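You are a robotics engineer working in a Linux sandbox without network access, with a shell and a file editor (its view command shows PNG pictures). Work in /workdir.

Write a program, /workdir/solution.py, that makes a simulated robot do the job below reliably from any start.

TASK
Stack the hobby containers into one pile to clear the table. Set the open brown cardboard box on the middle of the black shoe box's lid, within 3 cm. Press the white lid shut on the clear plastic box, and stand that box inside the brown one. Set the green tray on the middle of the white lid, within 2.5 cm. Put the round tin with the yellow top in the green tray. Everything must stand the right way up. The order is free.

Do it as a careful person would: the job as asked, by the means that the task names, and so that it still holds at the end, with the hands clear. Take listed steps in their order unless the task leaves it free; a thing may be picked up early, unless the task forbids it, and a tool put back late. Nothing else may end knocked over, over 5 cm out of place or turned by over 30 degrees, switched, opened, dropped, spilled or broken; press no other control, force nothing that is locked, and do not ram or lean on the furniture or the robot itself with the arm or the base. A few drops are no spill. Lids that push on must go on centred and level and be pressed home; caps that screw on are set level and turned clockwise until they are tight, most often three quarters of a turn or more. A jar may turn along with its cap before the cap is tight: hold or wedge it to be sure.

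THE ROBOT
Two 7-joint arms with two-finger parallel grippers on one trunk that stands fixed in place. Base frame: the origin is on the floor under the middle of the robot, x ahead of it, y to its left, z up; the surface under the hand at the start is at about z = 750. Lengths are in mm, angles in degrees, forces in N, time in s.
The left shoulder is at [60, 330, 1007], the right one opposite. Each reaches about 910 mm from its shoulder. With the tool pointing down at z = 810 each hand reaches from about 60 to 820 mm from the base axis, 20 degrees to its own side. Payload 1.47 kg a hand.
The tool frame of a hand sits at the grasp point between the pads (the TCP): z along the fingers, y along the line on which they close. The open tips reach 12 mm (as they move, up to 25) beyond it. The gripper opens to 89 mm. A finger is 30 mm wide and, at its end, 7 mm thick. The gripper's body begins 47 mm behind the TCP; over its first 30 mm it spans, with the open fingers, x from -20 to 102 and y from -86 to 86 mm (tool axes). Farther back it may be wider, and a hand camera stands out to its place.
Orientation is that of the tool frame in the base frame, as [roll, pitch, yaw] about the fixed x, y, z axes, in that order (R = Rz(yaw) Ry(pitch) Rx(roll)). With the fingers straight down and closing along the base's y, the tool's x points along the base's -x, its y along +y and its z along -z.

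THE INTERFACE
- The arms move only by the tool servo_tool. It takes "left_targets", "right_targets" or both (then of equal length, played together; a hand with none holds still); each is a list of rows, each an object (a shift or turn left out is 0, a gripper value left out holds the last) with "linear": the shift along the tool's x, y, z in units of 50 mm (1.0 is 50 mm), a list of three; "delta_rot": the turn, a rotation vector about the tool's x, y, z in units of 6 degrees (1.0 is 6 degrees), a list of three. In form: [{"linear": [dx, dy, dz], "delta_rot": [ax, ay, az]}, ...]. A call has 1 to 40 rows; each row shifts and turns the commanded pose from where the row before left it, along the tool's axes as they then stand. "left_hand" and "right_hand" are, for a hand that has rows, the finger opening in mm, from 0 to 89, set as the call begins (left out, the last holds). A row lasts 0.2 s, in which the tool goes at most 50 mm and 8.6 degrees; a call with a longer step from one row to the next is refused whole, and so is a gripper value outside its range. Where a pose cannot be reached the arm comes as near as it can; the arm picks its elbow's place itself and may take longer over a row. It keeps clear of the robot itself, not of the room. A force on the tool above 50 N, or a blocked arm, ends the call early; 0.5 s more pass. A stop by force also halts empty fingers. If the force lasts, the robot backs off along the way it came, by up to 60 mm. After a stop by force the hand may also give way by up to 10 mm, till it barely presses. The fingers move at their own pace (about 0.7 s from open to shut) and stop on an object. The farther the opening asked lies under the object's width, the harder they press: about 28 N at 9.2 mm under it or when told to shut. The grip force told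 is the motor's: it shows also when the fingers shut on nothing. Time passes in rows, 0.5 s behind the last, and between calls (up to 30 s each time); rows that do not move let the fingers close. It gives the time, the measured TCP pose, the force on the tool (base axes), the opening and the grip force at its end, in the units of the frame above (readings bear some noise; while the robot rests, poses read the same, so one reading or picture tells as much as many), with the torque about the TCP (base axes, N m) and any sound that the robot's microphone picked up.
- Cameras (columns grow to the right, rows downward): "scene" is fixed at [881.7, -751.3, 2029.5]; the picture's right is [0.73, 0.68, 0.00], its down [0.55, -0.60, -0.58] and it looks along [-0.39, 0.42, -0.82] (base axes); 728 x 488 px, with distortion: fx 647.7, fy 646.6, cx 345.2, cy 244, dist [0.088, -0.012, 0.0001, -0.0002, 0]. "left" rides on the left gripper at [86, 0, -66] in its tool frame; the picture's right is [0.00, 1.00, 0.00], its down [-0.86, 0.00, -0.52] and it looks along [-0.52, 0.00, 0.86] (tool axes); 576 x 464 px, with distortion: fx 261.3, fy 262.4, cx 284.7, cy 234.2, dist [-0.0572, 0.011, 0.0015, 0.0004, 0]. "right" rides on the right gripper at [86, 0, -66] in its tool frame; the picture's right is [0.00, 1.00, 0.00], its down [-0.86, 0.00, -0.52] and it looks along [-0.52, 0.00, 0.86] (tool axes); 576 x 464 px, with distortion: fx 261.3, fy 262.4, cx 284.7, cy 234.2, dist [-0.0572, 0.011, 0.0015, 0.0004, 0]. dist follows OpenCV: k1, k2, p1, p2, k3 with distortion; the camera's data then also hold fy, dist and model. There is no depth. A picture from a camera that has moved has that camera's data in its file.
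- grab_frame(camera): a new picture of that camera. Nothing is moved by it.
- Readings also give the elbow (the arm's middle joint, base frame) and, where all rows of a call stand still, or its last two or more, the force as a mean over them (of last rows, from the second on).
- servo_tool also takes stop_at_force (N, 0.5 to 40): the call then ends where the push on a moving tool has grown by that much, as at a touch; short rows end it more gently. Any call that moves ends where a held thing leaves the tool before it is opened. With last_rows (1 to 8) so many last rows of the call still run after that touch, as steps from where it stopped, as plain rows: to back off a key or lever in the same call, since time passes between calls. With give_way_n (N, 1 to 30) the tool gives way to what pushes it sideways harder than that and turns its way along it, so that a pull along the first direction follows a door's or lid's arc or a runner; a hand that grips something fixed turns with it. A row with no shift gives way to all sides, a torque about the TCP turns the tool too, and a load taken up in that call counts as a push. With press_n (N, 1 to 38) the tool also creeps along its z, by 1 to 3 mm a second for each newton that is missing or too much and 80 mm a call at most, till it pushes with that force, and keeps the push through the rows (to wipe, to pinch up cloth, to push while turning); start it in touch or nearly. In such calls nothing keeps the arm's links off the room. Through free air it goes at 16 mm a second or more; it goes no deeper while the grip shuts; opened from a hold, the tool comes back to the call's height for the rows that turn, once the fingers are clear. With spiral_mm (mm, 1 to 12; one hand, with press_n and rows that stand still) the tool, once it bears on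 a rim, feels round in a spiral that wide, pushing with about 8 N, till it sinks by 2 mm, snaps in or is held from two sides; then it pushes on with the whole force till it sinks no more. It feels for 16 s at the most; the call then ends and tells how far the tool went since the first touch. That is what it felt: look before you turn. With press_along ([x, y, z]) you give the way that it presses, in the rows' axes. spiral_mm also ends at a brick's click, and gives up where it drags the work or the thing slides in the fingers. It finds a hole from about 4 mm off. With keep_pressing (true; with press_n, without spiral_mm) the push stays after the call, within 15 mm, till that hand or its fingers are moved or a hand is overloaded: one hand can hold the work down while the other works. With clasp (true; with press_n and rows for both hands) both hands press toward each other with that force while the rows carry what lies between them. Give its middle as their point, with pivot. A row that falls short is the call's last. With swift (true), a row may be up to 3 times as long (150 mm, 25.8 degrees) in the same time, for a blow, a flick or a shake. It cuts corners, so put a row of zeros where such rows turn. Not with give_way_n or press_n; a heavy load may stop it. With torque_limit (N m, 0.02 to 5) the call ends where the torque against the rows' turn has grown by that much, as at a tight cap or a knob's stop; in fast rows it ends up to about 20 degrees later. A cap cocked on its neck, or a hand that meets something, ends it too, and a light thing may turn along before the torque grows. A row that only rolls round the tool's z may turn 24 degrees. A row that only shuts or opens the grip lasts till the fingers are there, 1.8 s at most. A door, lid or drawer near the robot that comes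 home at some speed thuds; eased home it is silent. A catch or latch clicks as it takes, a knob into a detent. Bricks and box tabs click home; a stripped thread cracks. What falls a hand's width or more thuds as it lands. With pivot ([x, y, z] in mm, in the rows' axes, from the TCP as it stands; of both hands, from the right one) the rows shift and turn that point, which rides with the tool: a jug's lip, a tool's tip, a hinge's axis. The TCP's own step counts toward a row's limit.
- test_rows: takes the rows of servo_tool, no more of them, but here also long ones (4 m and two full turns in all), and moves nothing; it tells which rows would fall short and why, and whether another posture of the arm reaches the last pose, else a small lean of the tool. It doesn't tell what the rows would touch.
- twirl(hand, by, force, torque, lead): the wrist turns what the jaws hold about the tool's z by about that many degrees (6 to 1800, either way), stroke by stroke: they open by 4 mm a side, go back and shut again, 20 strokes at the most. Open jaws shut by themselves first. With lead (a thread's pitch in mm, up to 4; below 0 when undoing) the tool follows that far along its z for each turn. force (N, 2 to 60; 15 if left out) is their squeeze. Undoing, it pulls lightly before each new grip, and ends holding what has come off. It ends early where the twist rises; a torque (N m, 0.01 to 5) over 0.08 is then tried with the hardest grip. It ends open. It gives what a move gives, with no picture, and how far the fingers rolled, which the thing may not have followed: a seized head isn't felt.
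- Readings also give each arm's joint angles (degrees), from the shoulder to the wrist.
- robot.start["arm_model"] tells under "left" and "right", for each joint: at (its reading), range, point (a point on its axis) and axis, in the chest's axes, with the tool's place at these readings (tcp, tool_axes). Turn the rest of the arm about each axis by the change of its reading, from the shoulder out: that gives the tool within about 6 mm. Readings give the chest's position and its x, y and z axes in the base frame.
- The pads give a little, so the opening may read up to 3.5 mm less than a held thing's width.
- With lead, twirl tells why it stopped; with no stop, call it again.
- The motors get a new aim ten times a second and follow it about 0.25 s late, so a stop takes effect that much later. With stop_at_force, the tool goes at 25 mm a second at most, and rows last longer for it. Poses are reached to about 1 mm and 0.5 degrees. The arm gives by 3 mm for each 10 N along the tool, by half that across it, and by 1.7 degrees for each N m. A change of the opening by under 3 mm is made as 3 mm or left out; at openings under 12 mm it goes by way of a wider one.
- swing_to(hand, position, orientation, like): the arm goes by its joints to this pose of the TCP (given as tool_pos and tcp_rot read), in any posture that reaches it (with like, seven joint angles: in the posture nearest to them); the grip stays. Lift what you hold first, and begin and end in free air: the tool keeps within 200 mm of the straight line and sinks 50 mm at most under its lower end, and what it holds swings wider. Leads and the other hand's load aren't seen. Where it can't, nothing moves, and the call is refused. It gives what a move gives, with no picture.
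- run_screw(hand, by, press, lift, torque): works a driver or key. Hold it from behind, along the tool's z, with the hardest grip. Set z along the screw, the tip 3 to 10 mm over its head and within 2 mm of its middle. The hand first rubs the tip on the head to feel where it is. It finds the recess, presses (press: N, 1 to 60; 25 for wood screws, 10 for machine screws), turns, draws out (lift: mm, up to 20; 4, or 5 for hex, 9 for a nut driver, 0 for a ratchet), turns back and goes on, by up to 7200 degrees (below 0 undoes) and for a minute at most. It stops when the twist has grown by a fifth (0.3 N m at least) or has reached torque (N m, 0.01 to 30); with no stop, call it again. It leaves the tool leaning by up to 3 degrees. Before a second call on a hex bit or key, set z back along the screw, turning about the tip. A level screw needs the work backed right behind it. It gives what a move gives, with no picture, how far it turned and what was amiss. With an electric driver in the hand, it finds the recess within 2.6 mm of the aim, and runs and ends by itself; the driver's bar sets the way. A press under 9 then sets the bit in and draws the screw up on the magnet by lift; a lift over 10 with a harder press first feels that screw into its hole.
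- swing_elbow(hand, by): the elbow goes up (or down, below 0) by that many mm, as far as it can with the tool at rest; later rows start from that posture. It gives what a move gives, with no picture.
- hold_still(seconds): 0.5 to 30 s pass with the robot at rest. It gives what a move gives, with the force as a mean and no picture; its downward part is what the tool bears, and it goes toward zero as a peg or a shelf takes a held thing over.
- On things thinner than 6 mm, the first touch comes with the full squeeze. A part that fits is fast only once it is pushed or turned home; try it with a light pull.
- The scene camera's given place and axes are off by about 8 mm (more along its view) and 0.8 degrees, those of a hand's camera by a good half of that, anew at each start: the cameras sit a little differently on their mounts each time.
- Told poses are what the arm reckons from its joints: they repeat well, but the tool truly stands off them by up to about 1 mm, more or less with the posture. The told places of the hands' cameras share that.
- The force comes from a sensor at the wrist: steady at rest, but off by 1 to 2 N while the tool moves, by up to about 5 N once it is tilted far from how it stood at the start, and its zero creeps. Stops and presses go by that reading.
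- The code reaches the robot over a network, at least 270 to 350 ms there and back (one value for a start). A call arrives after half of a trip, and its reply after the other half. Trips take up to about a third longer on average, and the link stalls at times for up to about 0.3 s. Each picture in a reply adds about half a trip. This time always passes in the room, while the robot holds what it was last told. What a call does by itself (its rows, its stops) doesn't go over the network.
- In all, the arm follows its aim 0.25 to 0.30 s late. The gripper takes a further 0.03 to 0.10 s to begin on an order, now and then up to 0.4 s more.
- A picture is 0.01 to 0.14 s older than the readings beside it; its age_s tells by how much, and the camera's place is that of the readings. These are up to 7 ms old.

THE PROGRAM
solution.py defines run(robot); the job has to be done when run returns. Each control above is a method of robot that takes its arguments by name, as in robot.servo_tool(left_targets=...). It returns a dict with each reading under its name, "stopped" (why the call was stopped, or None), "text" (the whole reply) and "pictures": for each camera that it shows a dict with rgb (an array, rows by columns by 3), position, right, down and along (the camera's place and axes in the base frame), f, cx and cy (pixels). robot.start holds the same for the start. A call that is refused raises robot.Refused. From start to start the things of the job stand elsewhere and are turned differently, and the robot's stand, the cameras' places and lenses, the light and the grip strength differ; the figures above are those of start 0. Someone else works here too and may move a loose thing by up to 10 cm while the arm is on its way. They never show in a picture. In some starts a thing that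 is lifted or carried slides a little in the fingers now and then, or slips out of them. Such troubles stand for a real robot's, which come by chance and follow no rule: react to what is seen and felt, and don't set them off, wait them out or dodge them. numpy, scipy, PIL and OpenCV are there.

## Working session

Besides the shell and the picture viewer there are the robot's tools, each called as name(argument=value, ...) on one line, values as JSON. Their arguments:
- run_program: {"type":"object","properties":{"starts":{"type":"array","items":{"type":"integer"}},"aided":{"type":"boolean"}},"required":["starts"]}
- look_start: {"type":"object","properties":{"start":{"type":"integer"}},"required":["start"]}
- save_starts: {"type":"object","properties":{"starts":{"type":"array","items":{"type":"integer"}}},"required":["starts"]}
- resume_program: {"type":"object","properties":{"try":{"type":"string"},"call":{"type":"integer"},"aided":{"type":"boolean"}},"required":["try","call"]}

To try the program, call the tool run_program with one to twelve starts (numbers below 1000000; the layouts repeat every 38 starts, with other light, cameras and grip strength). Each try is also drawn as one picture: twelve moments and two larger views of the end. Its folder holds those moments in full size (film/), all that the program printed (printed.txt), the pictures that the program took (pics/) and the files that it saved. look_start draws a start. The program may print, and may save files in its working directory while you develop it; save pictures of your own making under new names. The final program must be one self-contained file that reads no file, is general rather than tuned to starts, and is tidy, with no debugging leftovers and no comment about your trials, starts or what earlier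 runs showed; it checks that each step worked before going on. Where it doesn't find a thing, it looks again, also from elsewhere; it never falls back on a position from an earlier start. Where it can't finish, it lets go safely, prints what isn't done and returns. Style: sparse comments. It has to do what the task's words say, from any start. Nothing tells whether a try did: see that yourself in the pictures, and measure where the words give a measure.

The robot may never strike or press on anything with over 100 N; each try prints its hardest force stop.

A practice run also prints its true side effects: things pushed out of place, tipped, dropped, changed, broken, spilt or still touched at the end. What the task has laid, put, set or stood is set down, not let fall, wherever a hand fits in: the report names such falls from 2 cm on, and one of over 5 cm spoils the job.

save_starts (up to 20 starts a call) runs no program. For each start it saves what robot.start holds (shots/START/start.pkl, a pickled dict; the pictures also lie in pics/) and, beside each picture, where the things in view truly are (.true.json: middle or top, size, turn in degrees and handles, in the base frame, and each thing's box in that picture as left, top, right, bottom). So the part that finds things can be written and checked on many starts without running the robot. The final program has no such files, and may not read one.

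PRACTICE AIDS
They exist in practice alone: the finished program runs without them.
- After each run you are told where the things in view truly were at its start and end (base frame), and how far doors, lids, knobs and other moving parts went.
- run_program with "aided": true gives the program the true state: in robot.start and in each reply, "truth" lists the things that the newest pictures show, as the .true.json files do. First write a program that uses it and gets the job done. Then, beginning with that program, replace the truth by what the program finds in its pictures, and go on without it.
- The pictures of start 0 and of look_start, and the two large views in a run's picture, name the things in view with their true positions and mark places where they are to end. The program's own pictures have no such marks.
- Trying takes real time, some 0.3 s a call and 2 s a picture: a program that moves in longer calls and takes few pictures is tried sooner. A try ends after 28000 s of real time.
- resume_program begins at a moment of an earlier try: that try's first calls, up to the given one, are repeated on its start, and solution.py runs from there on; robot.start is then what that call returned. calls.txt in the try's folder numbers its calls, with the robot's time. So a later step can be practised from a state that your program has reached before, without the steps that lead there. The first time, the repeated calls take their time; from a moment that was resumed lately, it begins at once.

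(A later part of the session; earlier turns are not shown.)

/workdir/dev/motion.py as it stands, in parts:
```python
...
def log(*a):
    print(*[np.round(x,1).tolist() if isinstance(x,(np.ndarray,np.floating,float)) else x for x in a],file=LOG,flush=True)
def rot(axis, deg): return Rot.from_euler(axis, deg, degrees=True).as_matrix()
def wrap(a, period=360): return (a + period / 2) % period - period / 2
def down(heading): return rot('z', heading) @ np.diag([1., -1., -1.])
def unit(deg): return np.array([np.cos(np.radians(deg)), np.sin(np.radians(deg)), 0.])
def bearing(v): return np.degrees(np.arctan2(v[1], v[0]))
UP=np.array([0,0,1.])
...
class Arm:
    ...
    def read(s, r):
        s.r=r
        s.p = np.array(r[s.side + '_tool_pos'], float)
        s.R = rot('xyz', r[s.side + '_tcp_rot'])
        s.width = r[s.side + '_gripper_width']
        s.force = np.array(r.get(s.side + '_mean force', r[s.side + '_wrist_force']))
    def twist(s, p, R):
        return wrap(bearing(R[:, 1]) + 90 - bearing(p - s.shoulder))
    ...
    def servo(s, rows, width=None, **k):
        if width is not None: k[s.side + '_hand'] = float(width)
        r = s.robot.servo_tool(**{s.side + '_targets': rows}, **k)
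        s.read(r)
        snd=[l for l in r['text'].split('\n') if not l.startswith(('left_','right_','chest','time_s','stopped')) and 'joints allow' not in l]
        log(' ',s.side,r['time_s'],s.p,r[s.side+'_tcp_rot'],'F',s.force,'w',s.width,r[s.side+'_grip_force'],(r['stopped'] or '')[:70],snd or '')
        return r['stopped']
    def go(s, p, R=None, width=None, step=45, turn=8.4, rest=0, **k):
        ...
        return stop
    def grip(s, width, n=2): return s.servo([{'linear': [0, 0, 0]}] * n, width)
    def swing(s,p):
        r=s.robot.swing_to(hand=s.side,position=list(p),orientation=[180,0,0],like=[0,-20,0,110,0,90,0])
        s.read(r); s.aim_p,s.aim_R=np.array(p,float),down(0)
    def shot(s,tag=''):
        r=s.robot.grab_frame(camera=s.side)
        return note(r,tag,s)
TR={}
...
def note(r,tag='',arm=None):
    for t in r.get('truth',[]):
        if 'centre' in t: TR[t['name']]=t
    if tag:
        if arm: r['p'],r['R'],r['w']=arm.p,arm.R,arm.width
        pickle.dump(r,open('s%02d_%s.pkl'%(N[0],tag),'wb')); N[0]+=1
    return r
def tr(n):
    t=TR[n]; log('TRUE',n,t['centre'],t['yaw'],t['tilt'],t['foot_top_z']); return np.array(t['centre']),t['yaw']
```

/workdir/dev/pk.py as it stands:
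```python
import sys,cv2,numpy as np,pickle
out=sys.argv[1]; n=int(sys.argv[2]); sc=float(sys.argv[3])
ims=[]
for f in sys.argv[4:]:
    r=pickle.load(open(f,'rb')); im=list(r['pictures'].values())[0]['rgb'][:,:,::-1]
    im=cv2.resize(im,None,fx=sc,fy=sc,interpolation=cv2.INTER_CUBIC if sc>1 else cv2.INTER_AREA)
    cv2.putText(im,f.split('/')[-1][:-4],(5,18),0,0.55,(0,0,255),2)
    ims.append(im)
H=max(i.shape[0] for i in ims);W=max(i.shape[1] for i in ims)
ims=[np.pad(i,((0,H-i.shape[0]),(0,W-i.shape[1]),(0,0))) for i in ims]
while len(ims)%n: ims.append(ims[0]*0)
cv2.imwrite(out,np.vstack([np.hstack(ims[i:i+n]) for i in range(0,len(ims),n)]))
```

View /workdir/dev/m.png

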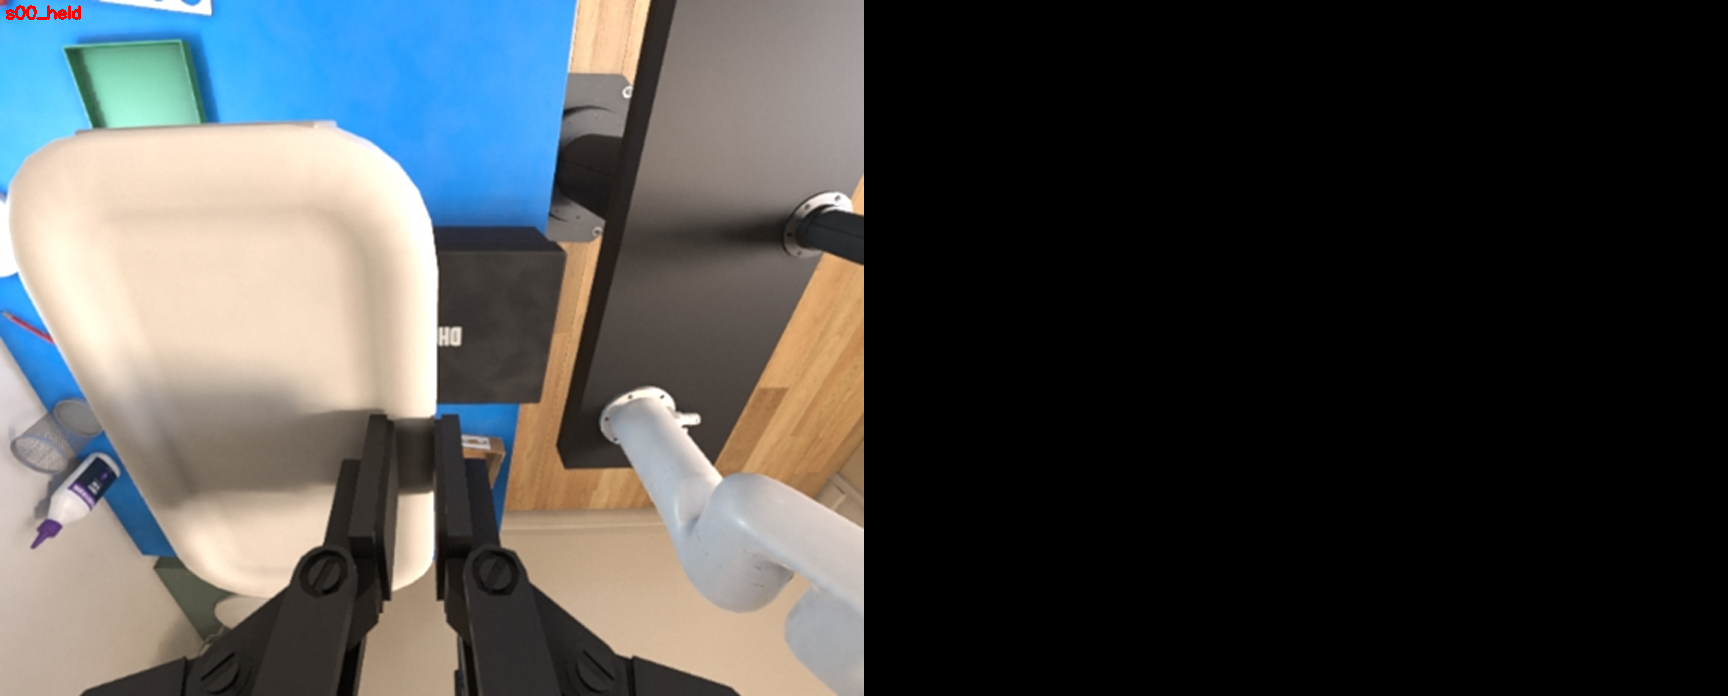

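```bash
cd /workdir; python - <<'E'
s=open('dev/motion.py').read()
s=s.replace("    def grip(s, width","""    def path(s, poses, step=45, turn=8.4, **k):
        rows=[]
        for p,R in poses:
            rows+=s.rows(p,R,step,turn); s.aim_p,s.aim_R=p,R
        for i in range(0, len(rows), 40):
            stop = s.servo(rows[i:i + 40], **k)
            if stop: break
        if stop or np.linalg.norm(s.p - p) > 4: s.aim_p, s.aim_R = s.p, s.R
        return stop
    def grip(s, width""")
open('dev/motion.py','w').write(s)
E
cat > dev/e13.py <<'E'
Z=[{'linear':[0,0,0]}]
def rel(R,tag=''):
    R.shot(tag); t=TR['lid']; u=TR['lidded parts box']; d=rot('z',-t['yaw'])@(np.array(t['centre'])-u['centre'])
    return '%s dy%d t%d tubt%d F%.1f z%.1f|'%(np.round(d,1).tolist(),wrap(t['yaw']-u['yaw'],180),t['tilt'],u['tilt'],R.force[2],R.p[2])
def pick(R,first=False):
    c,yaw=tr('lid'); h=wrap(yaw+60,180)-60; p=c+unit(h+90)*-42; p[2]+=38
    Q=(rot('x',3.3) if first else np.eye(3))@down(h)
    R.go(p+UP*15,Q,width=26); R.go(p-UP*14,step=2,stop_at_force=2); R.servo(Z*4,width=0,press_n=3); R.aim_p=R.p
    R.go(R.aim_p+UP*12,step=4); R.go(R.aim_p+UP*(70 if first else 20),down(h),step=20)
    return h
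def run(robot):
    note(robot.start)
    L,R=Arm(robot,'left'),Arm(robot,'right')
    R.swing([380,-400,1080]); L.swing([380,400,1080])
    c,yaw=tr('lid'); R.go([c[0],c[1]-50,940],down(-90),width=26)
    h=pick(R,True); log('h',h)
    R.go([c[0]-42,c[1]-60,900],rest=2)
    R.shot(); c,yaw=tr('lid'); tc,ty=tr('lidded parts box')
    off=rot('z',-h)@(R.p-c); log('off',off)
    sy=np.sign(off[1])
    for dx,dy,da in ((0,0,0),(2,0,0),(-2,0,0),(0,2,0),(0,-2,0),(0,0,1.5),(0,0,-1.5),(3,3,0),(-3,-3,0),(3,-3,2),(-3,3,-2),(0,0,3),(0,0,-3)):
        tc,ty=tr('lidded parts box'); ty=h+wrap(ty-h,180)+da
        top=tc+rot('z',ty)@[dx,dy,31]; P=np.array([81,45*sy,0])
        def pose(ox,oy,oz,a,b):
            T=rot('y',b)@rot('x',-a*sy)
            return top+rot('z',ty)@(P+[ox,oy*sy,oz]+T@(off-P)), rot('z',ty)@T@down(0)
        R.go(*pose(5,5,16,8,3),step=25,rest=1)
        s=R.go(*pose(5,5,0.5,8,3),step=2,stop_at_force=1); o=[str(bool(s)),rel(R)]
        R.path([pose(5,-3,1,8,3),pose(-3,-4,1,8,3),pose(-4,-5,1,8,3)],step=1.5); o+=[rel(R)]
        s=R.go(*pose(-6,-7,1,0,0),step=1,turn=1,stop_at_force=1.5); o+=[str(bool(s)),rel(R)]
        if not s: s=R.go(R.aim_p-UP*4,step=1,stop_at_force=1.5); o+=[str(bool(s)),rel(R)]
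        R.go(R.aim_p+UP*16,step=4)
        log('RES',dx,dy,da,*o)
        if R.width<5: break
E
cat dev/motion.py dev/e13.py > solution.py
```

```text
(no output)
```

run_program(starts=[2], aided=true)

```text
start 2: the program ran to its end; ended at 197 s after 116 calls; force stops 0; side effects: food box/cap is still touched; picture: runs/016_start2/film.png
truly, at the start (base frame, mm): kit box middle [410.0, 462.0, 768.0], turned -9.0 degrees; box lid middle [440.0, 100.0, 852.0], turned 0.0 degrees; lidded parts box middle [475.0, -411.0, 780.0], turned 120.0 degrees; kit box top [410.0, 462.0, 751.0], turned -9.0 degrees; parts tray middle [744.0, -150.0, 758.0], turned 0.0 degrees; lid middle [510.0, -130.0, 763.0], turned -90.0 degrees; tin of beeswax middle [588.0, 288.0, 762.0], turned -167.0 degrees; parts tray top [744.0, -150.0, 751.0], turned 0.0 degrees; shoe box middle [440.0, 100.0, 808.0], turned 0.0 degrees; front bumper middle [643.0, 77.0, 751.0], turned -12.0 degrees; rear bumper middle [667.0, 110.0, 751.0], turned -49.0 degrees; side panel middle [735.0, 190.0, 807.0], turned 18.0 degrees; hub disc middle [686.0, 133.0, 751.0], turned -25.0 degrees; axle bar middle [683.0, 30.0, 751.0], turned -80.0 degrees; hub disc middle [694.0, 72.0, 751.0], turned -132.0 degrees; dashboard middle [716.0, 141.0, 751.0], turned -109.0 degrees
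truly, at the end (base frame, mm): kit box middle [410.0, 462.0, 768.0], turned -9.0 degrees; box lid middle [440.0, 100.0, 852.0], turned 0.0 degrees; lidded parts box middle [534.0, -307.0, 780.0], turned 114.0 degrees; kit box top [410.0, 462.0, 751.0], turned -9.0 degrees; parts tray middle [744.0, -150.0, 758.0], turned 0.0 degrees; lid middle [534.0, -307.0, 830.0], turned -66.0 degrees; tin of beeswax middle [588.0, 288.0, 762.0], turned -167.0 degrees; parts tray top [744.0, -150.0, 751.0], turned 0.0 degrees; plywood sheet middle [725.0, -285.0, 751.0], turned -8.0 degrees; display base middle [655.0, -505.0, 756.0], turned -90.0 degrees; hub disc middle [766.0, -255.0, 751.0], turned -8.0 degrees; spoked wheel middle [704.0, -32.0, 751.0], turned 6.0 degrees; sanding block middle [790.0, -575.0, 765.0], turned -10.0 degrees; pliers middle [893.0, -313.0, 758.0], turned -78.0 degrees; spoked wheel middle [753.0, -32.0, 751.0], turned 10.0 degrees; axle bar middle [683.0, 30.0, 751.0], turned -80.0 degrees
```

```bash
cd /workdir; grep -E "^(RES|off|h )" $(ls -d runs/* | tail -1)/log.txt
```

```text
h -90.0
off [-2.4, -43.3, 29.3]
RES 0 0 0 True [6.8, -6.2, 48.0] dy0 t10 tubt0 F0.8 z850.4| [0.2, -3.6, 44.0] dy1 t11 tubt0 F-0.4 z844.9| True [0.4, -1.4, 35.0] dy0 t4 tubt0 F0.0 z841.7|
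RES 2 0 0 True [8.7, -5.0, 47.0] dy0 t11 tubt0 F0.7 z849.5| [0.2, -3.6, 45.0] dy0 t11 tubt0 F-0.2 z846.0| False [0.0, 0.0, 34.0] dy0 t2 tubt0 F-0.3 z841.7| True [-0.5, -0.9, 33.0] dy0 t2 tubt0 F0.8 z841.2|
RES -2 0 0 True [2.3, -6.0, 46.0] dy0 t11 tubt0 F-0.1 z847.5| [0.7, -2.7, 43.0] dy1 t11 tubt0 F-0.2 z845.3| True [0.9, -0.5, 36.0] dy1 t4 tubt0 F1.5 z842.9|
RES 0 2 0 True [4.8, -3.8, 47.0] dy0 t11 tubt0 F0.7 z849.1| [0.8, -2.7, 43.0] dy1 t11 tubt0 F-0.1 z845.1| True [0.0, 0.0, 33.0] dy0 t3 tubt0 F0.5 z841.3|
RES 0 -2 0 True [5.9, -7.9, 46.0] dy0 t11 tubt0 F0.3 z847.5| [0.3, -3.6, 44.0] dy1 t11 tubt0 F-0.5 z845.6| True [0.4, -1.4, 35.0] dy0 t4 tubt0 F-0.2 z842.2|
RES 0 0 1.5 True [5.8, -5.8, 46.0] dy2 t11 tubt0 F0.5 z848.0| [0.2, -3.6, 44.0] dy2 t11 tubt0 F-0.4 z845.7| True [0.7, -2.7, 40.0] dy0 t7 tubt0 F-0.4 z844.4|
RES 0 0 -1.5 True [5.5, -6.5, 46.0] dy-1 t11 tubt0 F-0.3 z848.8| [0.8, -2.7, 44.0] dy1 t11 tubt0 F-0.3 z845.2| True [1.7, -3.2, 39.0] dy0 t7 tubt0 F0.8 z844.3|
RES 3 3 0 True [7.9, -4.4, 47.0] dy0 t11 tubt0 F-0.4 z849.3| [6.6, -2.5, 43.0] dy0 t12 tubt3 F4.6 z848.2| True [5.2, -2.9, 46.0] dy0 t11 tubt0 F0.0 z848.4|
RES -3 -3 0 True [3.2, -8.6, 45.0] dy0 t12 tubt0 F-0.4 z846.9| [0.8, -2.7, 44.0] dy1 t12 tubt0 F-0.6 z845.2| True [0.9, -0.5, 40.0] dy0 t7 tubt0 F-0.6 z844.4|
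RES 3 -3 2 True [7.2, -11.3, 45.0] dy2 t11 tubt0 F-0.2 z847.1| [0.9, -6.3, 44.0] dy4 t12 tubt0 F-0.3 z845.4| True [0.2, -3.6, 39.0] dy3 t7 tubt0 F0.1 z844.2|
RES -3 3 -2 True [-0.9, -4.0, 47.0] dy-2 t11 tubt0 F-0.1 z849.0| [0.9, -2.7, 44.0] dy0 t12 tubt0 F-0.6 z845.6| True [1.4, -1.8, 39.0] dy0 t7 tubt0 F-0.3 z844.2|
RES 0 0 3 True [6.0, -5.6, 46.0] dy4 t9 tubt0 F0.2 z849.8| [0.7, -5.0, 43.0] dy2 t11 tubt0 F-0.3 z845.5| True [1.3, -1.8, 38.0] dy2 t7 tubt0 F0.0 z843.4|
RES 0 0 -3 True [5.2, -5.6, 46.0] dy-4 t11 tubt0 F0.3 z848.9| [0.5, -1.3, 43.0] dy0 t11 tubt0 F-0.5 z846.1| True [0.0, 0.0, 33.0] dy0 t3 tubt0 F0.0 z841.5|
```

```bash
cd /workdir; sed -n 1,22p runs/016_start2/calls.txt | cut -c1-150; cat > dev/e14.py <<'E'
Z=[{'linear':[0,0,0]}]
def rel(R,tag=''):
    R.shot(tag); t=TR['lid']; u=TR['lidded parts box']; d=rot('z',-t['yaw'])@(np.array(t['centre'])-u['centre'])
    return '%s dy%d t%d F%.1f z%.1f%s|'%(np.round(d,1).tolist(),wrap(t['yaw']-u['yaw'],180),t['tilt'],R.force[2],R.p[2],' SNAP' if 'snap' in R.r['text'] else '')
def pick(R,first=False):
    c,yaw=tr('lid'); h=wrap(yaw+60,180)-60; p=c+unit(h+90)*-42; p[2]+=38
    Q=(rot('x',3.3) if first else np.eye(3))@down(h)
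    R.go(p+UP*15,Q,width=26); R.go(p-UP*14,step=2,stop_at_force=2); R.servo(Z*4,width=0,press_n=3); R.aim_p=R.p
    R.go(R.aim_p+UP*12,step=4); R.go(R.aim_p+UP*(70 if first else 20),down(h),step=20)
    return h
def run(robot):
    note(robot.start)
    L,R=Arm(robot,'left'),Arm(robot,'right')
    R.swing([380,-400,1080]); L.swing([380,400,1080])
    c,yaw=tr('lid'); R.go([c[0],c[1]-50,940],down(-90),width=26)
    first=True
    for dx,dy,da in ((1,0,0),(0,1.5,0),(2,0,0),(0,-2.5,0),(1.5,1.5,0),(0,0,1.5),(-3,0,0),(2,-2,1),(0,4,0)):
        h=pick(R,first); first=False; R.shot(); c,yaw=tr('lid'); tc,ty=tr('lidded parts box')
        if R.width<5: log('RES lost'); break
        d=wrap(ty+da-yaw,180); q=tc+rot('z',ty)@[dx,dy,0]+rot('z',d)@(R.p-c); q[2]=R.p[2]; dz=R.p[2]-c[2]
        R.go(q,down(h+d),step=25,rest=2)
        q[2]=828+dz; R.go(q,step=10); q[2]=810+dz
        R.go(q,step=2,stop_at_force=1); o=[rel(R)]
        R.grip(20); R.go(R.p+UP*25); o+=[rel(R)]
        tc,ty=tr('lidded parts box')
        R.go([tc[0],tc[1],862],width=0); R.go([tc[0],tc[1],830],step=2,stop_at_force=2); o+=[rel(R)]
        for f in (8,18):
            R.servo(Z*8,press_n=f); o+=[rel(R)]
        R.aim_p=R.p; R.go(R.p+UP*25); o+=[rel(R)]
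        log('RES',dx,dy,da,*o)
        for k in range(3):
            c,yaw=tr('lid'); tc,ty=tr('lidded parts box'); e=rot('z',-ty)@(c-tc)
            if e[2]<33: break
            o=[]
            for ax,half in ((1,49),(0,85)):
                n=unit(ty+90*ax)*(1 if e[ax]>0 else -1); hh=bearing(n)+90; hh=min((hh,hh+180),key=lambda a:abs(R.twist(tc,down(a))))
                q=tc+n*(half+7+12); q[2]=870
                R.go(q,down(hh)); q[2]=811+24.4-1; R.go(q,step=15); R.go(q-n*16,step=2); R.path([(q,R.aim_R),(q+UP*35,R.aim_R)]); o+=[rel(R)]
            log('RES   nudge',*o)
E
cat dev/motion.py dev/e14.py > solution.py
```

```text
1 3.5 s swing_to
2 7.3 s swing_to
3 10.4 s servo_tool
4 12.0 s servo_tool
5 15.8 s servo_tool
6 18.1 s servo_tool
7 19.6 s servo_tool
8 21.2 s servo_tool
9 22.9 s servo_tool
10 23.2 s grab_frame
11 26.7 s servo_tool
12 28.8 s servo_tool
13 29.2 s grab_frame
14 33.0 s servo_tool
15 33.4 s grab_frame
16 36.3 s servo_tool
17 36.7 s grab_frame
18 38.6 s servo_tool
19 39.8 s servo_tool
20 42.2 s servo_tool
21 42.5 s grab_frame
22 46.2 s servo_tool
```

run_program(starts=[2], aided=true)

```text
start 2: the program ran to its end; ended at 387 s after 251 calls; force stops 0; side effects: none; picture: runs/017_start2/film.png
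truly, at the start (base frame, mm): kit box middle [410.0, 462.0, 768.0], turned -9.0 degrees; box lid middle [440.0, 100.0, 852.0], turned 0.0 degrees; lidded parts box middle [475.0, -411.0, 780.0], turned 120.0 degrees; kit box top [410.0, 462.0, 751.0], turned -9.0 degrees; parts tray middle [744.0, -150.0, 758.0], turned 0.0 degrees; lid middle [510.0, -130.0, 763.0], turned -90.0 degrees; tin of beeswax middle [588.0, 288.0, 762.0], turned -167.0 degrees; parts tray top [744.0, -150.0, 751.0], turned 0.0 degrees; shoe box middle [440.0, 100.0, 808.0], turned 0.0 degrees; front bumper middle [643.0, 77.0, 751.0], turned -12.0 degrees; rear bumper middle [667.0, 110.0, 751.0], turned -49.0 degrees; side panel middle [735.0, 190.0, 807.0], turned 18.0 degrees; hub disc middle [686.0, 133.0, 751.0], turned -25.0 degrees; axle bar middle [683.0, 30.0, 751.0], turned -80.0 degrees; hub disc middle [694.0, 72.0, 751.0], turned -132.0 degrees; dashboard middle [716.0, 141.0, 751.0], turned -109.0 degrees
truly, at the end (base frame, mm): kit box middle [410.0, 462.0, 768.0], turned -9.0 degrees; box lid middle [440.0, 100.0, 852.0], turned 0.0 degrees; lidded parts box middle [497.0, -385.0, 780.0], turned 119.0 degrees; kit box top [410.0, 462.0, 751.0], turned -9.0 degrees; parts tray middle [744.0, -150.0, 758.0], turned 0.0 degrees; lid middle [498.0, -385.0, 811.0], turned -61.0 degrees; tin of beeswax middle [588.0, 288.0, 762.0], turned -167.0 degrees; parts tray top [744.0, -150.0, 751.0], turned 0.0 degrees; plywood sheet middle [725.0, -285.0, 751.0], turned -8.0 degrees; display base middle [655.0, -505.0, 756.0], turned -90.0 degrees; hub disc middle [766.0, -255.0, 751.0], turned -8.0 degrees; spoked wheel middle [704.0, -32.0, 751.0], turned 6.0 degrees;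 shoe box middle [440.0, 100.0, 808.0], turned 0.0 degrees; axle bar middle [683.0, 30.0, 751.0], turned -80.0 degrees; spoked wheel middle [753.0, -32.0, 751.0], turned 10.0 degrees; front bumper middle [643.0, 77.0, 751.0], turned -12.0 degrees
```

```bash
cd /workdir; grep -E "^(RES|off|h )" $(ls -d runs/* | tail -1)/log.txt
```

```text
RES 1 0 0 [0.0, 0.0, 39.0] dy0 t0 F0.6 z848.7| [0.0, 0.0, 31.0] dy0 t0 F0.3 z873.5| [0.0, 0.0, 31.0] dy0 t0 F0.8 z839.3| [0.0, 0.0, 31.0] dy0 t0 F7.3 z839.0| [0.5, 0.9, 30.0] dy0 t0 F17.4 z838.7| [0.0, 0.0, 31.0] dy0 t0 F0.1 z854.4|
RES 0 1.5 0 [-0.1, -2.2, 39.0] dy0 t0 F0.4 z848.9| [0.2, -3.6, 36.0] dy0 t9 F0.3 z874.0| [0.2, -3.6, 36.0] dy0 t9 F0.8 z845.7| [0.7, -2.7, 36.0] dy0 t9 F7.2 z845.1| [-0.1, -2.2, 35.0] dy0 t7 F17.1 z844.6| [0.4, -1.4, 35.0] dy0 t7 F0.1 z859.5|
RES   nudge [0.0, 0.0, 31.0] dy0 t0 F0.2 z870.4| [0.0, 0.0, 31.0] dy0 t0 F0.2 z870.6|
RES 2 0 0 [-0.5, -0.9, 39.0] dy0 t1 F-0.1 z848.0| [-0.9, 0.5, 34.0] dy1 t4 F-0.1 z873.5| [-0.9, 0.5, 34.0] dy1 t4 F0.6 z843.7| [0.9, -0.5, 31.0] dy0 t0 F6.2 z839.1| [0.5, 0.9, 30.0] dy0 t0 F16.7 z838.8| [0.0, 0.0, 31.0] dy0 t0 F0.0 z854.3|
RES 0 -2.5 0 [0.1, 2.2, 39.0] dy0 t0 F0.6 z849.2| [-0.2, 3.6, 36.0] dy0 t9 F0.1 z874.8| [-0.2, 3.6, 36.0] dy0 t9 F0.9 z845.9| [0.8, 5.3, 35.0] dy0 t10 F7.1 z845.1| [1.3, 6.2, 35.0] dy0 t10 F16.9 z844.9| [0.3, 4.5, 36.0] dy0 t10 F-0.1 z859.1|
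RES   nudge [0.0, 0.0, 31.0] dy0 t0 F-0.1 z870.0| [-0.9, 0.5, 31.0] dy0 t0 F0.1 z870.4|
RES 1.5 1.5 0 [0.2, -3.6, 40.0] dy0 t1 F-0.2 z848.8| [0.6, -5.0, 36.0] dy0 t10 F0.1 z874.7| [0.6, -5.0, 36.0] dy0 t10 F0.9 z845.8| [-0.3, -4.5, 35.0] dy0 t9 F7.3 z845.2| [0.2, -3.6, 35.0] dy0 t9 F17.1 z844.9| [0.2, -3.6, 36.0] dy0 t9 F-0.3 z859.2|
RES   nudge [0.5, 0.9, 31.0] dy0 t0 F0.0 z868.8| [-0.9, 0.5, 31.0] dy0 t0 F0.0 z870.0|
RES 0 0 1.5 [0.0, 0.0, 31.0] dy0 t0 F0.3 z843.3| [0.5, 0.9, 31.0] dy0 t0 F-0.2 z867.5| [0.0, 0.0, 31.0] dy0 t0 F0.3 z839.4| [0.5, 0.9, 31.0] dy0 t0 F7.7 z839.3| [0.5, 0.9, 30.0] dy0 t0 F17.3 z838.9| [0.5, 0.9, 31.0] dy0 t0 F-0.3 z853.7|
RES -3 0 0 [2.2, -0.1, 49.0] dy0 t1 F-0.4 z857.6| [1.2, -1.9, 37.0] dy0 t7 F-0.4 z883.6| [0.7, -2.7, 37.0] dy0 t7 F0.7 z846.9| [1.6, -3.2, 37.0] dy0 t7 F7.3 z846.1| [1.7, -1.0, 34.0] dy1 t4 F16.3 z843.4| [0.9, -0.5, 35.0] dy0 t4 F-0.2 z858.6|
RES   nudge [0.5, 0.9, 31.0] dy0 t0 F-0.2 z869.5| [-0.5, -0.9, 31.0] dy0 t0 F-0.2 z869.0|
RES 2 -2 1 [-1.2, 1.9, 39.0] dy1 t0 F0.2 z848.5| [0.0, 0.0, 31.0] dy0 t0 F-0.3 z874.1| [0.0, 0.0, 31.0] dy0 t0 F0.3 z839.6| [0.5, 0.9, 31.0] dy0 t0 F7.5 z839.0| [0.0, 0.0, 30.0] dy0 t0 F17.1 z838.8| [-0.5, -0.9, 31.0] dy0 t0 F-0.1 z854.4|
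RES 0 4 0 [-0.7, -5.3, 39.0] dy0 t1 F-0.4 z848.6| [-0.3, -6.7, 35.0] dy0 t10 F-0.2 z874.3| [-0.3, -6.7, 35.0] dy0 t10 F0.5 z846.2| [0.2, -5.8, 35.0] dy0 t10 F6.9 z845.7| [0.2, -5.8, 35.0] dy0 t9 F16.9 z845.1| [-0.3, -6.7, 35.0] dy0 t10 F0.0 z859.3|
RES   nudge [0.0, 0.0, 31.0] dy0 t0 F-0.1 z870.4| [0.5, 0.9, 31.0] dy0 t0 F0.1 z870.6|
```

```bash
cd /workdir; ls runs/017_start2/pics | head -8; cat runs/017_start2/pics/$(ls runs/017_start2/pics | grep json | sed -n 5p); df -h /workdir | tail -1; du -sh runs; python dev/pk.py dev/m.png 3 1 $(ls runs/*/s*tub*.pkl | head -9); ls runs/*/s*tub*.pkl
```

```text
000_left.json
000_left.png
000_right.json
000_right.png
000_scene.json
000_scene.png
012_right.json
012_right.png
{"position": [481.1, -504.3, 915.5], "right": [-0.8671, -0.4979, 0.0022], "down": [-0.4251, 0.7426, 0.5176], "along": [-0.2593, 0.4479, -0.8556], "f": 261.3, "cx": 284.7, "cy": 234.2, "fy": 262.4, "dist": [-0.0572, 0.011, 0.0015, 0.0004, 0], "model": "radial", "age_s": 0.034}/dev/vda        252G  1.9G   80G   3% /
306M	runs
runs/008_start3/s04_tub.pkl
runs/008_start3/s05_tubgrip.pkl
runs/008_start3/s06_tubheld.pkl
runs/008_start3/s07_tubover.pkl
runs/008_start3/s08_tubdone.pkl
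```

View /workdir/dev/m.png

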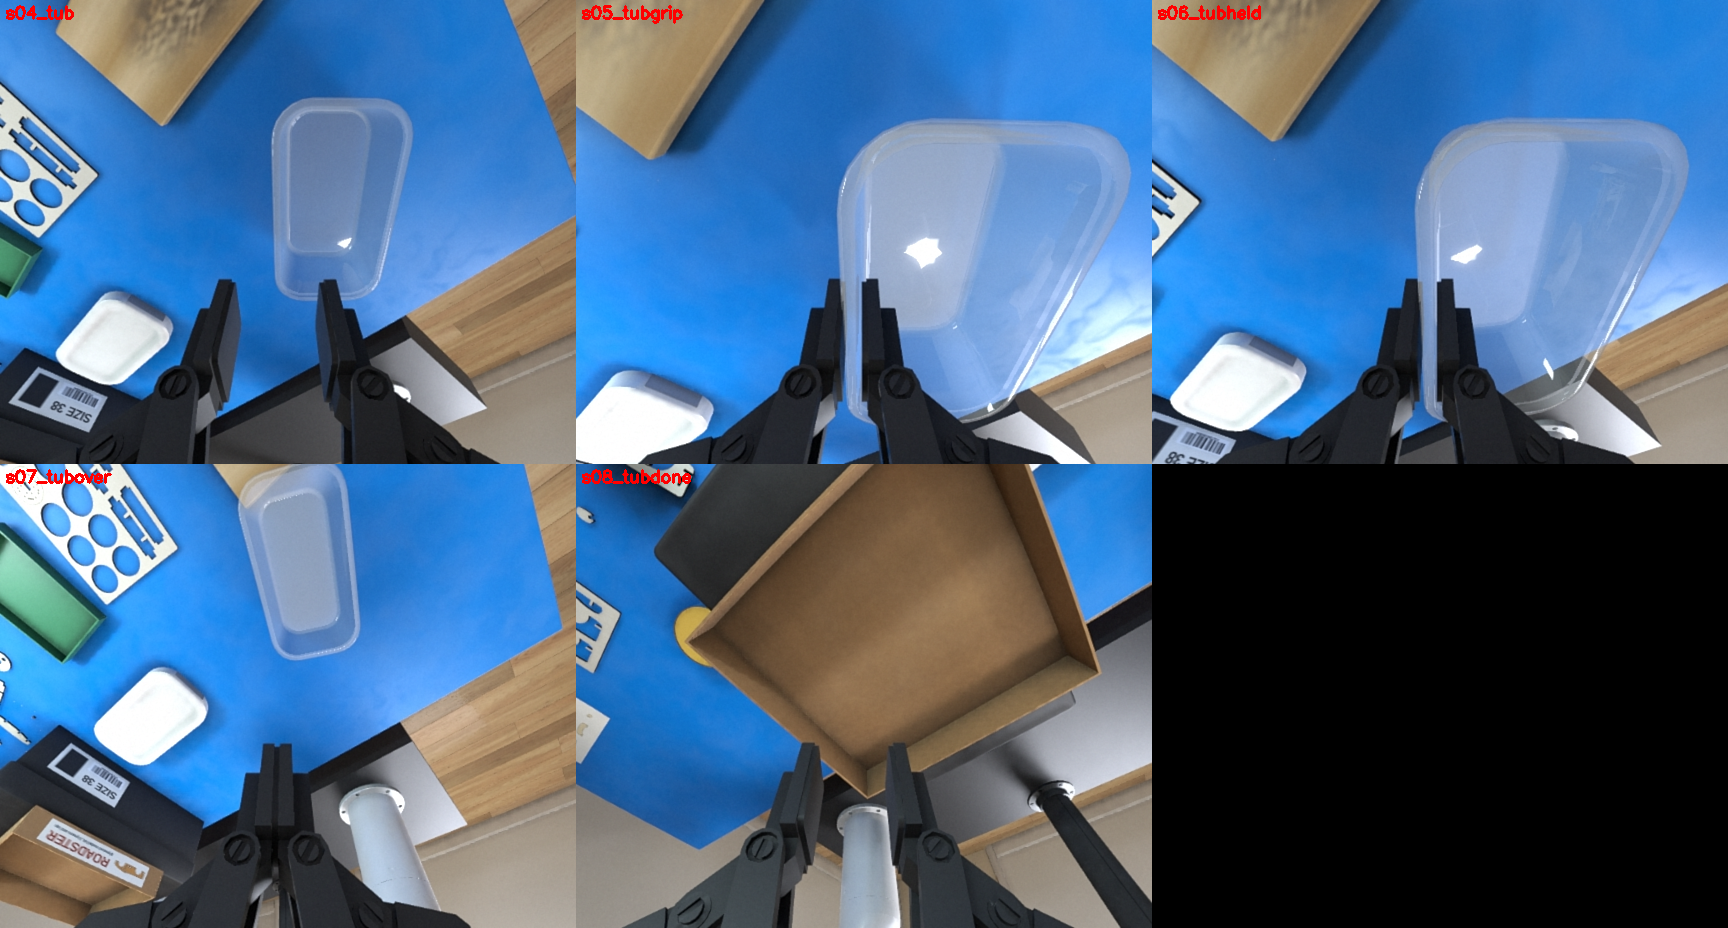

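```bash
cd /workdir; cat > dev/p1.py <<'E'
STILL=[{'linear':[0,0,0]}]
NAMES={'shoe':'box lid','kit':'kit box','tub':'lidded parts box','lid':'lid','tray':'parts tray','tin':'tin of beeswax'}
HEIGHT={'shoe':36,'kit':36,'tub':61,'lid':17,'tray':16,'tin':24}
def ev(*a): log('EV',*a)
def state(n):
    t=TR[NAMES[n]]; return '%s %s y%d t%d'%(n,t['centre'],t['yaw'],t['tilt'])
def see(arm,n,tag):
    arm.shot(n+'_'+tag); t=TR[NAMES[n]]; ev(arm.r['time_s'],tag,state(n),'w',arm.width,'tcp',arm.p)
    return np.array(t['centre'])-UP*HEIGHT[n]/2,t['yaw']
def stretch(arm,p,R):
    v=p-247*R[:,2]-arm.shoulder; a=v@R[:,2]
    return np.hypot(np.linalg.norm(v-a*R[:,2])-76,a)
def travel(arm,p,R,safe=1030,width=None,step=45):
    z=max(safe,min(p[2],arm.aim_p[2])); W=[]
    if arm.aim_p[2]<z-1: W.append((np.r_[arm.aim_p[:2],z],arm.aim_R))
    if p[2]<z-1: W.append((np.r_[p[:2],z],R))
    W=[(q-unit(bearing(q-arm.shoulder))*max(0,stretch(arm,q,Q)-635)*1.2,Q) for q,Q in W]
    return arm.path(W+[(p,R)],width=width,step=step)
def grasps(n):
    if n=='kit':
        for k in range(4):
            for s in (90,-90): yield unit(90*k)*(98,105.5)[k%2]+UP*36,down(90*k+s),0
    if n=='tub':
        for s in (1,-1):
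            for h in (0,180): yield np.array([0,s*37.2,34]),rot('x',-6*s)@down(h),0
    if n=='lid':
        for s in (1,-1):
            for h in (0,180): yield np.array([0,s*42.5,38]),down(h),0
    if n=='tray':
        for s in (1,-1):
            for h in (0,180):
                for t in (0,12,22,32):
                    Q=rot('z',h)@rot('y',-t)@down(0)
                    yield unit(h)*-t+[0,s*43.5,3.5+15*np.sin(np.radians(t))]-Q[:,2]*24.5,Q,t*6
    if n=='tin':
        for h in range(0,360,15):
            for t in (0,12,22):
                Q=rot('z',h)@rot('y',-t)@down(0)
                yield UP*(5+15*np.sin(np.radians(t)))-Q[:,2]*17,Q,t*6
def plan(arm,n,c,yaw,goal,goal_yaws,shoe,carry):
    best=None
    for g,G,cost in grasps(n):
        p,R=c+rot('z',yaw)@g,rot('z',yaw)@G
        body=np.array([p+R@[x,y,z] for x in (-40,0,40,105) for y in (-60,0,60) for z in (-50,-100)])
        d=np.abs(body[:,:2]-shoe[:2])-[160,100]; gap=np.max(np.c_[d,body[:,2]-870],1).min()
        cost+=20*max(0,25-gap)+10*max(0,max(stretch(arm,p,R),stretch(arm,p+UP*(carry-c[2]),R))-632)+2*max(0,300-np.linalg.norm((p-arm.shoulder)[:2]))
        for gy in ([-bearing(G[:,0])+s for s in (90,-90)] if n=='tin' else goal_yaws):
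            q,Q=goal+rot('z',gy)@g,rot('z',gy)@G
            tw=[abs(arm.twist(*x)) for x in ((p,R),(q,Q))]
            k=cost+sum(0.3*t+10*max(0,t-145) for t in tw)+0.2*np.linalg.norm(q-arm.shoulder)+2*max(0,300-np.linalg.norm((q-arm.shoulder)[:2]))
            if best is None or k<best[0]: best=k,g,G,gy
    return best[1:]
OPEN={'kit':40,'tub':34,'lid':26,'tray':26,'tin':89}
def fetch(arm,n,goal,goal_yaws,shoe,carry):
    c,yaw=np.array(TR[NAMES[n]]['centre'])-UP*HEIGHT[n]/2,TR[NAMES[n]]['yaw']
    for attempt in range(4):
        if n=='tin': yaw=0
        g,G,gy=plan(arm,n,c,yaw,goal,goal_yaws,shoe,carry)
        def at():
            F=rot('z',0 if n=='tin' else yaw)
            if n=='lid': F=F@rot('y',3.3); return c+UP*8.5+F@(g-UP*8.5),F@G
            return c+F@g,F@G
        p,R=at(); travel(arm,p-R[:,2]*(220 if n=='kit' else 160),R,width=OPEN[n])
        c0=c; c,yaw=see(arm,n,'look')
        if np.linalg.norm(c-c0)>15: ev('MOVED',n); continue
        p,R=at(); arm.go(p-R[:,2]*(75 if n=='tub' else 55),R,step=30,rest=1)
        c0=c; c,yaw=see(arm,n,'near')
        if np.linalg.norm(c-c0)>8: ev('MOVED near',n); continue
        p,R=at()
        if n=='lid':
            arm.go(p-R[:,2]*8,R,step=15); s=arm.go(p+R[:,2]*14,step=2,stop_at_force=2); arm.servo(STILL*4,width=0,press_n=3); arm.aim_p=arm.p
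        else:
            s=arm.go(p,R,step=5,stop_at_force=6)
            if s: ev('BUMP',n); arm.go(p-R[:,2]*80); c,yaw=see(arm,n,'bump'); continue
            arm.grip(60 if n=='tin' else 0,3)
        see(arm,n,'grip')
        s=arm.go(arm.aim_p+UP*12,step=4) or arm.go(arm.aim_p+UP*(carry-c[2]-12),step=25)
        if s or arm.width<1:
            ev('LOST',n,s,arm.p); arm.go(arm.aim_p+UP*50,width=OPEN[n]); c,yaw=see(arm,n,'lost'); continue
        c1,y1=see(arm,n,'held')
        if n=='tin': y1=0
        F=rot('z',y1); return F.T@(arm.p-c1),F.T@arm.aim_R,gy
    raise RuntimeError(n)
def bring(arm,n,goal,goal_yaws,shoe,release,offset=np.zeros(3)):
    for k in range(3):
        g,G,gy=fetch(arm,n,goal,goal_yaws,shoe,goal[2]+(40 if n!='tub' else 60))
        F=rot('z',gy); q=goal+F@(g+offset*[1,np.sign(g[1]),1]); Q=F@G
        s=arm.go(np.r_[q[:2],arm.aim_p[2]],Q,step=30,rest=1)
        if s: ev('LOST carry',n,s,arm.p); arm.go(arm.aim_p+UP*50,width=OPEN[n]); see(arm,n,'lost'); continue
        c,y=see(arm,n,'over'); q[:2]+=(goal+F@(offset*[1,np.sign(g[1]),1])-c)[:2]
        arm.go(q+UP*14,step=12); s=arm.go(q-UP*10,step=2,stop_at_force=1 if n=='lid' else 2)
        see(arm,n,'down'); ev('touch',(s or '')[:60],arm.p[2]-q[2])
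        arm.grip(release,3); arm.path([(arm.aim_p-Q[:,2]*(70 if n=='tub' else 40),Q)],step=15); arm.go(arm.aim_p+UP*(120 if n!='kit' else 170))
        return see(arm,n,'placed')+(g,)
def run(robot):
    note(robot.start); ev('start',[state(n) for n in NAMES if NAMES[n] in TR])
    L,R=Arm(robot,'left'),Arm(robot,'right')
    park={L:np.array([340,450,1100.]),R:np.array([340,-450,1100.])}
    R.swing(park[R]); L.swing(park[L])
    for A,sg in ((L,1),(R,-1)):
        for i,(p,h,t) in enumerate((([480,sg*450,1200],sg*90,0),([560,sg*250,1180],0,25),([470,sg*200,1180],sg*-45,0))):
            A.go(np.array(p,float),rot('z',h)@rot('y',-t)@down(0),rest=1); A.shot('survey%d'%i)
        A.go(park[A],down(0))
    shoe=np.array(TR['box lid']['centre']); top=np.r_[shoe[:2],870]
    kc,ky,_=bring(L,'kit',top,(0,90,180,270),shoe,30); travel(L,park[L],down(0))
    tc,ty,_=bring(R,'tub',kc+UP*1.5,(0,180),shoe,30)
    ty=wrap(ty,180)
    lc,ly,g=bring(R,'lid',tc+UP*60.5,(ty,),shoe,20,np.array([-3.5,4,0]))
    rim=tc[2]+61
    for n,half in ((unit(ty+90)*np.sign(g[1]),49),(-unit(ty),85),(unit(ty+90)*np.sign(g[1]),49)):
        h=min((bearing(n)+90,bearing(n)-90),key=lambda a:abs(R.twist(tc,down(a))))
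        q=tc+n*(half+7+14); q[2]=rim+65
        R.go(q,down(h),width=0); q[2]=rim+24.4-1; R.go(q,step=15); R.go(q-n*19,step=2); R.path([(q-n*10,R.aim_R),(q-n*10+UP*42,R.aim_R)]); see(R,'lid','nudged')
        t=TR[NAMES['tub']]; tc=np.r_[t['centre'][:2],tc[2]]; ev(state('tub'))
    R.go(np.r_[tc[:2],rim+52],down(0)); R.go(np.r_[tc[:2],rim+20],step=2,stop_at_force=2); ev('seat',R.p[2]-rim)
    for f in (15,25,32,38):
        R.servo(STILL*8,press_n=f); ev('press',f,R.p[2]-rim,R.force,'SNAP' if 'snap' in R.r['text'] else '')
        if 'snap' in R.r['text']: break
    R.aim_p=R.p; R.go(R.p+UP*160); lc,ly=see(R,'lid','pressed')
    yc,yy,_=bring(R,'tray',lc+UP*17,(wrap(ly,180),wrap(ly,180)+180),shoe,20); travel(R,park[R],down(0))
    bring(L,'tin',yc+UP*1.5,(0,),shoe,86); travel(L,park[L],down(0))
    note(robot.grab_frame(camera='scene')); ev('end',[state(n) for n in NAMES])
E
cat dev/motion.py dev/p1.py > solution.py; python -c "import ast;ast.parse(open('solution.py').read())"
```

```text
(no output)
```

run_program(starts=[2], aided=true)

```text
start 2: the program ran to its end; ended at 237 s after 138 calls; force stops 0; side effects: none; picture: runs/018_start2/film.png
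truly, at the start (base frame, mm): kit box middle [410.0, 462.0, 768.0], turned -9.0 degrees; box lid middle [440.0, 100.0, 852.0], turned 0.0 degrees; lidded parts box middle [475.0, -411.0, 780.0], turned 120.0 degrees; kit box top [410.0, 462.0, 751.0], turned -9.0 degrees; parts tray middle [744.0, -150.0, 758.0], turned 0.0 degrees; lid middle [510.0, -130.0, 763.0], turned -90.0 degrees; tin of beeswax middle [588.0, 288.0, 762.0], turned -167.0 degrees; parts tray top [744.0, -150.0, 751.0], turned 0.0 degrees; shoe box middle [440.0, 100.0, 808.0], turned 0.0 degrees; front bumper middle [643.0, 77.0, 751.0], turned -12.0 degrees; rear bumper middle [667.0, 110.0, 751.0], turned -49.0 degrees; side panel middle [735.0, 190.0, 807.0], turned 18.0 degrees; hub disc middle [686.0, 133.0, 751.0], turned -25.0 degrees; axle bar middle [683.0, 30.0, 751.0], turned -80.0 degrees; hub disc middle [694.0, 72.0, 751.0], turned -132.0 degrees; dashboard middle [716.0, 141.0, 751.0], turned -109.0 degrees
truly, at the end (base frame, mm): kit box middle [441.0, 102.0, 887.0], turned -90.0 degrees; box lid middle [440.0, 100.0, 851.0], turned 0.0 degrees; lidded parts box middle [456.0, 124.0, 902.0], turned 180.0 degrees; parts tray middle [456.0, 124.0, 947.0], turned 0.0 degrees; lid middle [456.0, 124.0, 931.0], turned 0.0 degrees; tin of beeswax middle [455.0, 124.0, 953.0], turned 103.0 degrees; parts tray top [456.0, 124.0, 940.0], turned 0.0 degrees
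```

```bash
cd /workdir; grep -E "^EV" $(ls -d runs/* | tail -1)/log.txt | cut -c4-200
```

```text
start ['shoe [440.0, 100.0, 852.0] y0 t0', 'kit [410.0, 462.0, 768.0] y-9 t0', 'tub [475.0, -411.0, 780.0] y120 t0', 'lid [510.0, -130.0, 763.0] y-90 t3', 'tray [744.0, -150.0, 758.0] y0 t0', 'tin 
36.6 look kit [410.0, 462.0, 768.0] y-9 t0 w 39.5 tcp [392.4, 357.7, 1006.8]
39.3 near kit [410.0, 462.0, 768.0] y-9 t0 w 39.5 tcp [392.6, 357.6, 841.8]
44.8 grip kit [410.0, 463.0, 768.0] y-9 t0 w 2.0 tcp [392.4, 357.8, 787.0]
48.9 held kit [410.0, 463.0, 928.0] y-9 t0 w 2.0 tcp [392.6, 357.7, 947.4]
52.4 over kit [439.0, 99.0, 927.0] y-90 t1 w 2.0 tcp [332.6, 99.8, 947.1]
57.4 down kit [440.0, 100.0, 888.0] y-90 t0 w 2.0 tcp [333.5, 101.3, 907.1]
touch stopped in row 10 (left hand): the force on the tool changed -0.3
62.7 placed kit [440.0, 100.0, 888.0] y-90 t0 w 30.0 tcp [333.6, 102.0, 1116.7]
69.2 look tub [475.0, -411.0, 780.0] y120 t0 w 33.9 tcp [427.1, -437.5, 943.8]
71.4 near tub [475.0, -411.0, 780.0] y120 t0 w 33.9 tcp [433.7, -432.5, 858.3]
77.8 grip tub [475.0, -411.0, 781.0] y120 t0 w 3.6 tcp [441.3, -428.8, 783.9]
82.2 held tub [475.0, -412.0, 963.0] y120 t1 w 3.6 tcp [440.5, -429.4, 966.7]
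87.2 over tub [437.0, 99.0, 965.0] y-180 t0 w 3.6 tcp [434.7, 62.3, 967.9]
92.2 down tub [443.0, 100.0, 902.0] y-180 t0 w 3.6 tcp [441.4, 62.3, 905.3]
touch stopped in row 9 (right hand): the force on the tool changed -0.4
97.9 placed tub [443.0, 100.0, 902.0] y-180 t0 w 30.0 tcp [441.4, 55.3, 1094.9]
102.0 look lid [510.0, -130.0, 763.0] y-90 t3 w 26.0 tcp [468.1, -140.5, 953.6]
104.5 near lid [510.0, -130.0, 763.0] y-90 t3 w 26.0 tcp [466.9, -135.0, 848.6]
111.4 grip lid [510.0, -130.0, 764.0] y-90 t4 w 12.0 tcp [467.2, -132.0, 792.9]
116.1 held lid [510.0, -130.0, 980.0] y-90 t3 w 12.0 tcp [467.0, -132.4, 1008.6]
119.9 over lid [440.0, 95.0, 979.0] y0 t3 w 12.0 tcp [441.9, 52.9, 1008.5]
123.9 down lid [440.0, 97.0, 946.0] y0 t3 w 12.0 tcp [441.5, 54.1, 974.8]
touch stopped in row 6 (right hand): the force on the tool changed 5.7
129.0 placed lid [440.0, 94.0, 940.0] y1 t11 w 19.9 tcp [443.6, 54.2, 1134.3]
137.1 nudged lid [443.0, 111.0, 933.0] y0 t0 w 0.0 tcp [442.6, 40.3, 997.9]
tub [443.0, 111.0, 902.0] y180 t0
146.5 nudged lid [455.0, 111.0, 933.0] y0 t0 w 0.0 tcp [346.8, 110.4, 997.8]
tub [454.0, 111.0, 902.0] y180 t0
155.8 nudged lid [455.0, 122.0, 933.0] y0 t0 w 0.0 tcp [454.0, 50.1, 997.4]
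tub [455.0, 121.0, 902.0] y180 t0
seat 29.1
press 15 28.3 [-1.5, -2.2, 12.7] 
press 25 27.3 [-2.0, -3.3, 22.9] 
press 32 26.0 [-3.0, -4.0, 30.5] SNAP
170.3 pressed lid [456.0, 124.0, 931.0] y0 t0 w 0.0 tcp [454.4, 120.7, 1093.3]
174.1 look tray [744.0, -150.0, 758.0] y0 t0 w 26.0 tcp [694.6, -193.6, 938.9]
176.4 near tray [744.0, -150.0, 758.0] y0 t0 w 26.0 tcp [716.2, -192.8, 835.1]
181.9 grip tray [744.0, -150.0, 758.0] y0 t0 w 2.0 tcp [728.0, -193.1, 781.3]
186.7 held tray [743.0, -149.0, 988.0] y0 t0 w 2.0 tcp [726.8, -193.1, 1010.8]
191.1 over tray [456.0, 123.0, 987.0] y0 t0 w 2.0 tcp [439.3, 79.7, 1010.4]
195.2 down tray [456.0, 124.0, 950.0] y0 t3 w 2.0 tcp [440.2, 80.7, 977.3]
touch stopped in row 6 (right hand): the force on the tool changed 7.0
200.2 placed tray [456.0, 124.0, 947.0] y0 t0 w 19.9 tcp [431.8, 80.7, 1135.9]
206.9 look tin [588.0, 288.0, 762.0] y-167 t0 w 88.8 tcp [588.3, 289.2, 929.7]
209.2 near tin [588.0, 288.0, 762.0] y-167 t0 w 88.8 tcp [587.9, 289.8, 823.9]
214.7 grip tin [588.0, 290.0, 762.0] y-167 t0 w 74.8 tcp [587.5, 289.5, 769.7]
219.5 held tin [589.0, 290.0, 993.0] y-167 t0 w 74.8 tcp [587.9, 288.9, 999.8]
223.3 over tin [456.0, 126.0, 993.0] y103 t1 w 74.8 tcp [455.4, 126.5, 1000.0]
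227.7 down tin [455.0, 124.0, 953.0] y103 t0 w 74.8 tcp [455.2, 124.5, 960.1]
touch stopped in row 7 (left hand): the force on the tool changed  0.8
233.0 placed tin [455.0, 124.0, 953.0] y103 t0 w 85.7 tcp [455.6, 124.7, 1120.4]
end ['shoe [440.0, 100.0, 851.0] y0 t0', 'kit [441.0, 102.0, 887.0] y-90 t0', 'tub [456.0, 124.0, 902.0] y180 t0', 'lid [456.0, 124.0, 931.0] y0 t0', 'tray [456.0, 124.0, 947.0] y0 t0', 'tin [455.0
```

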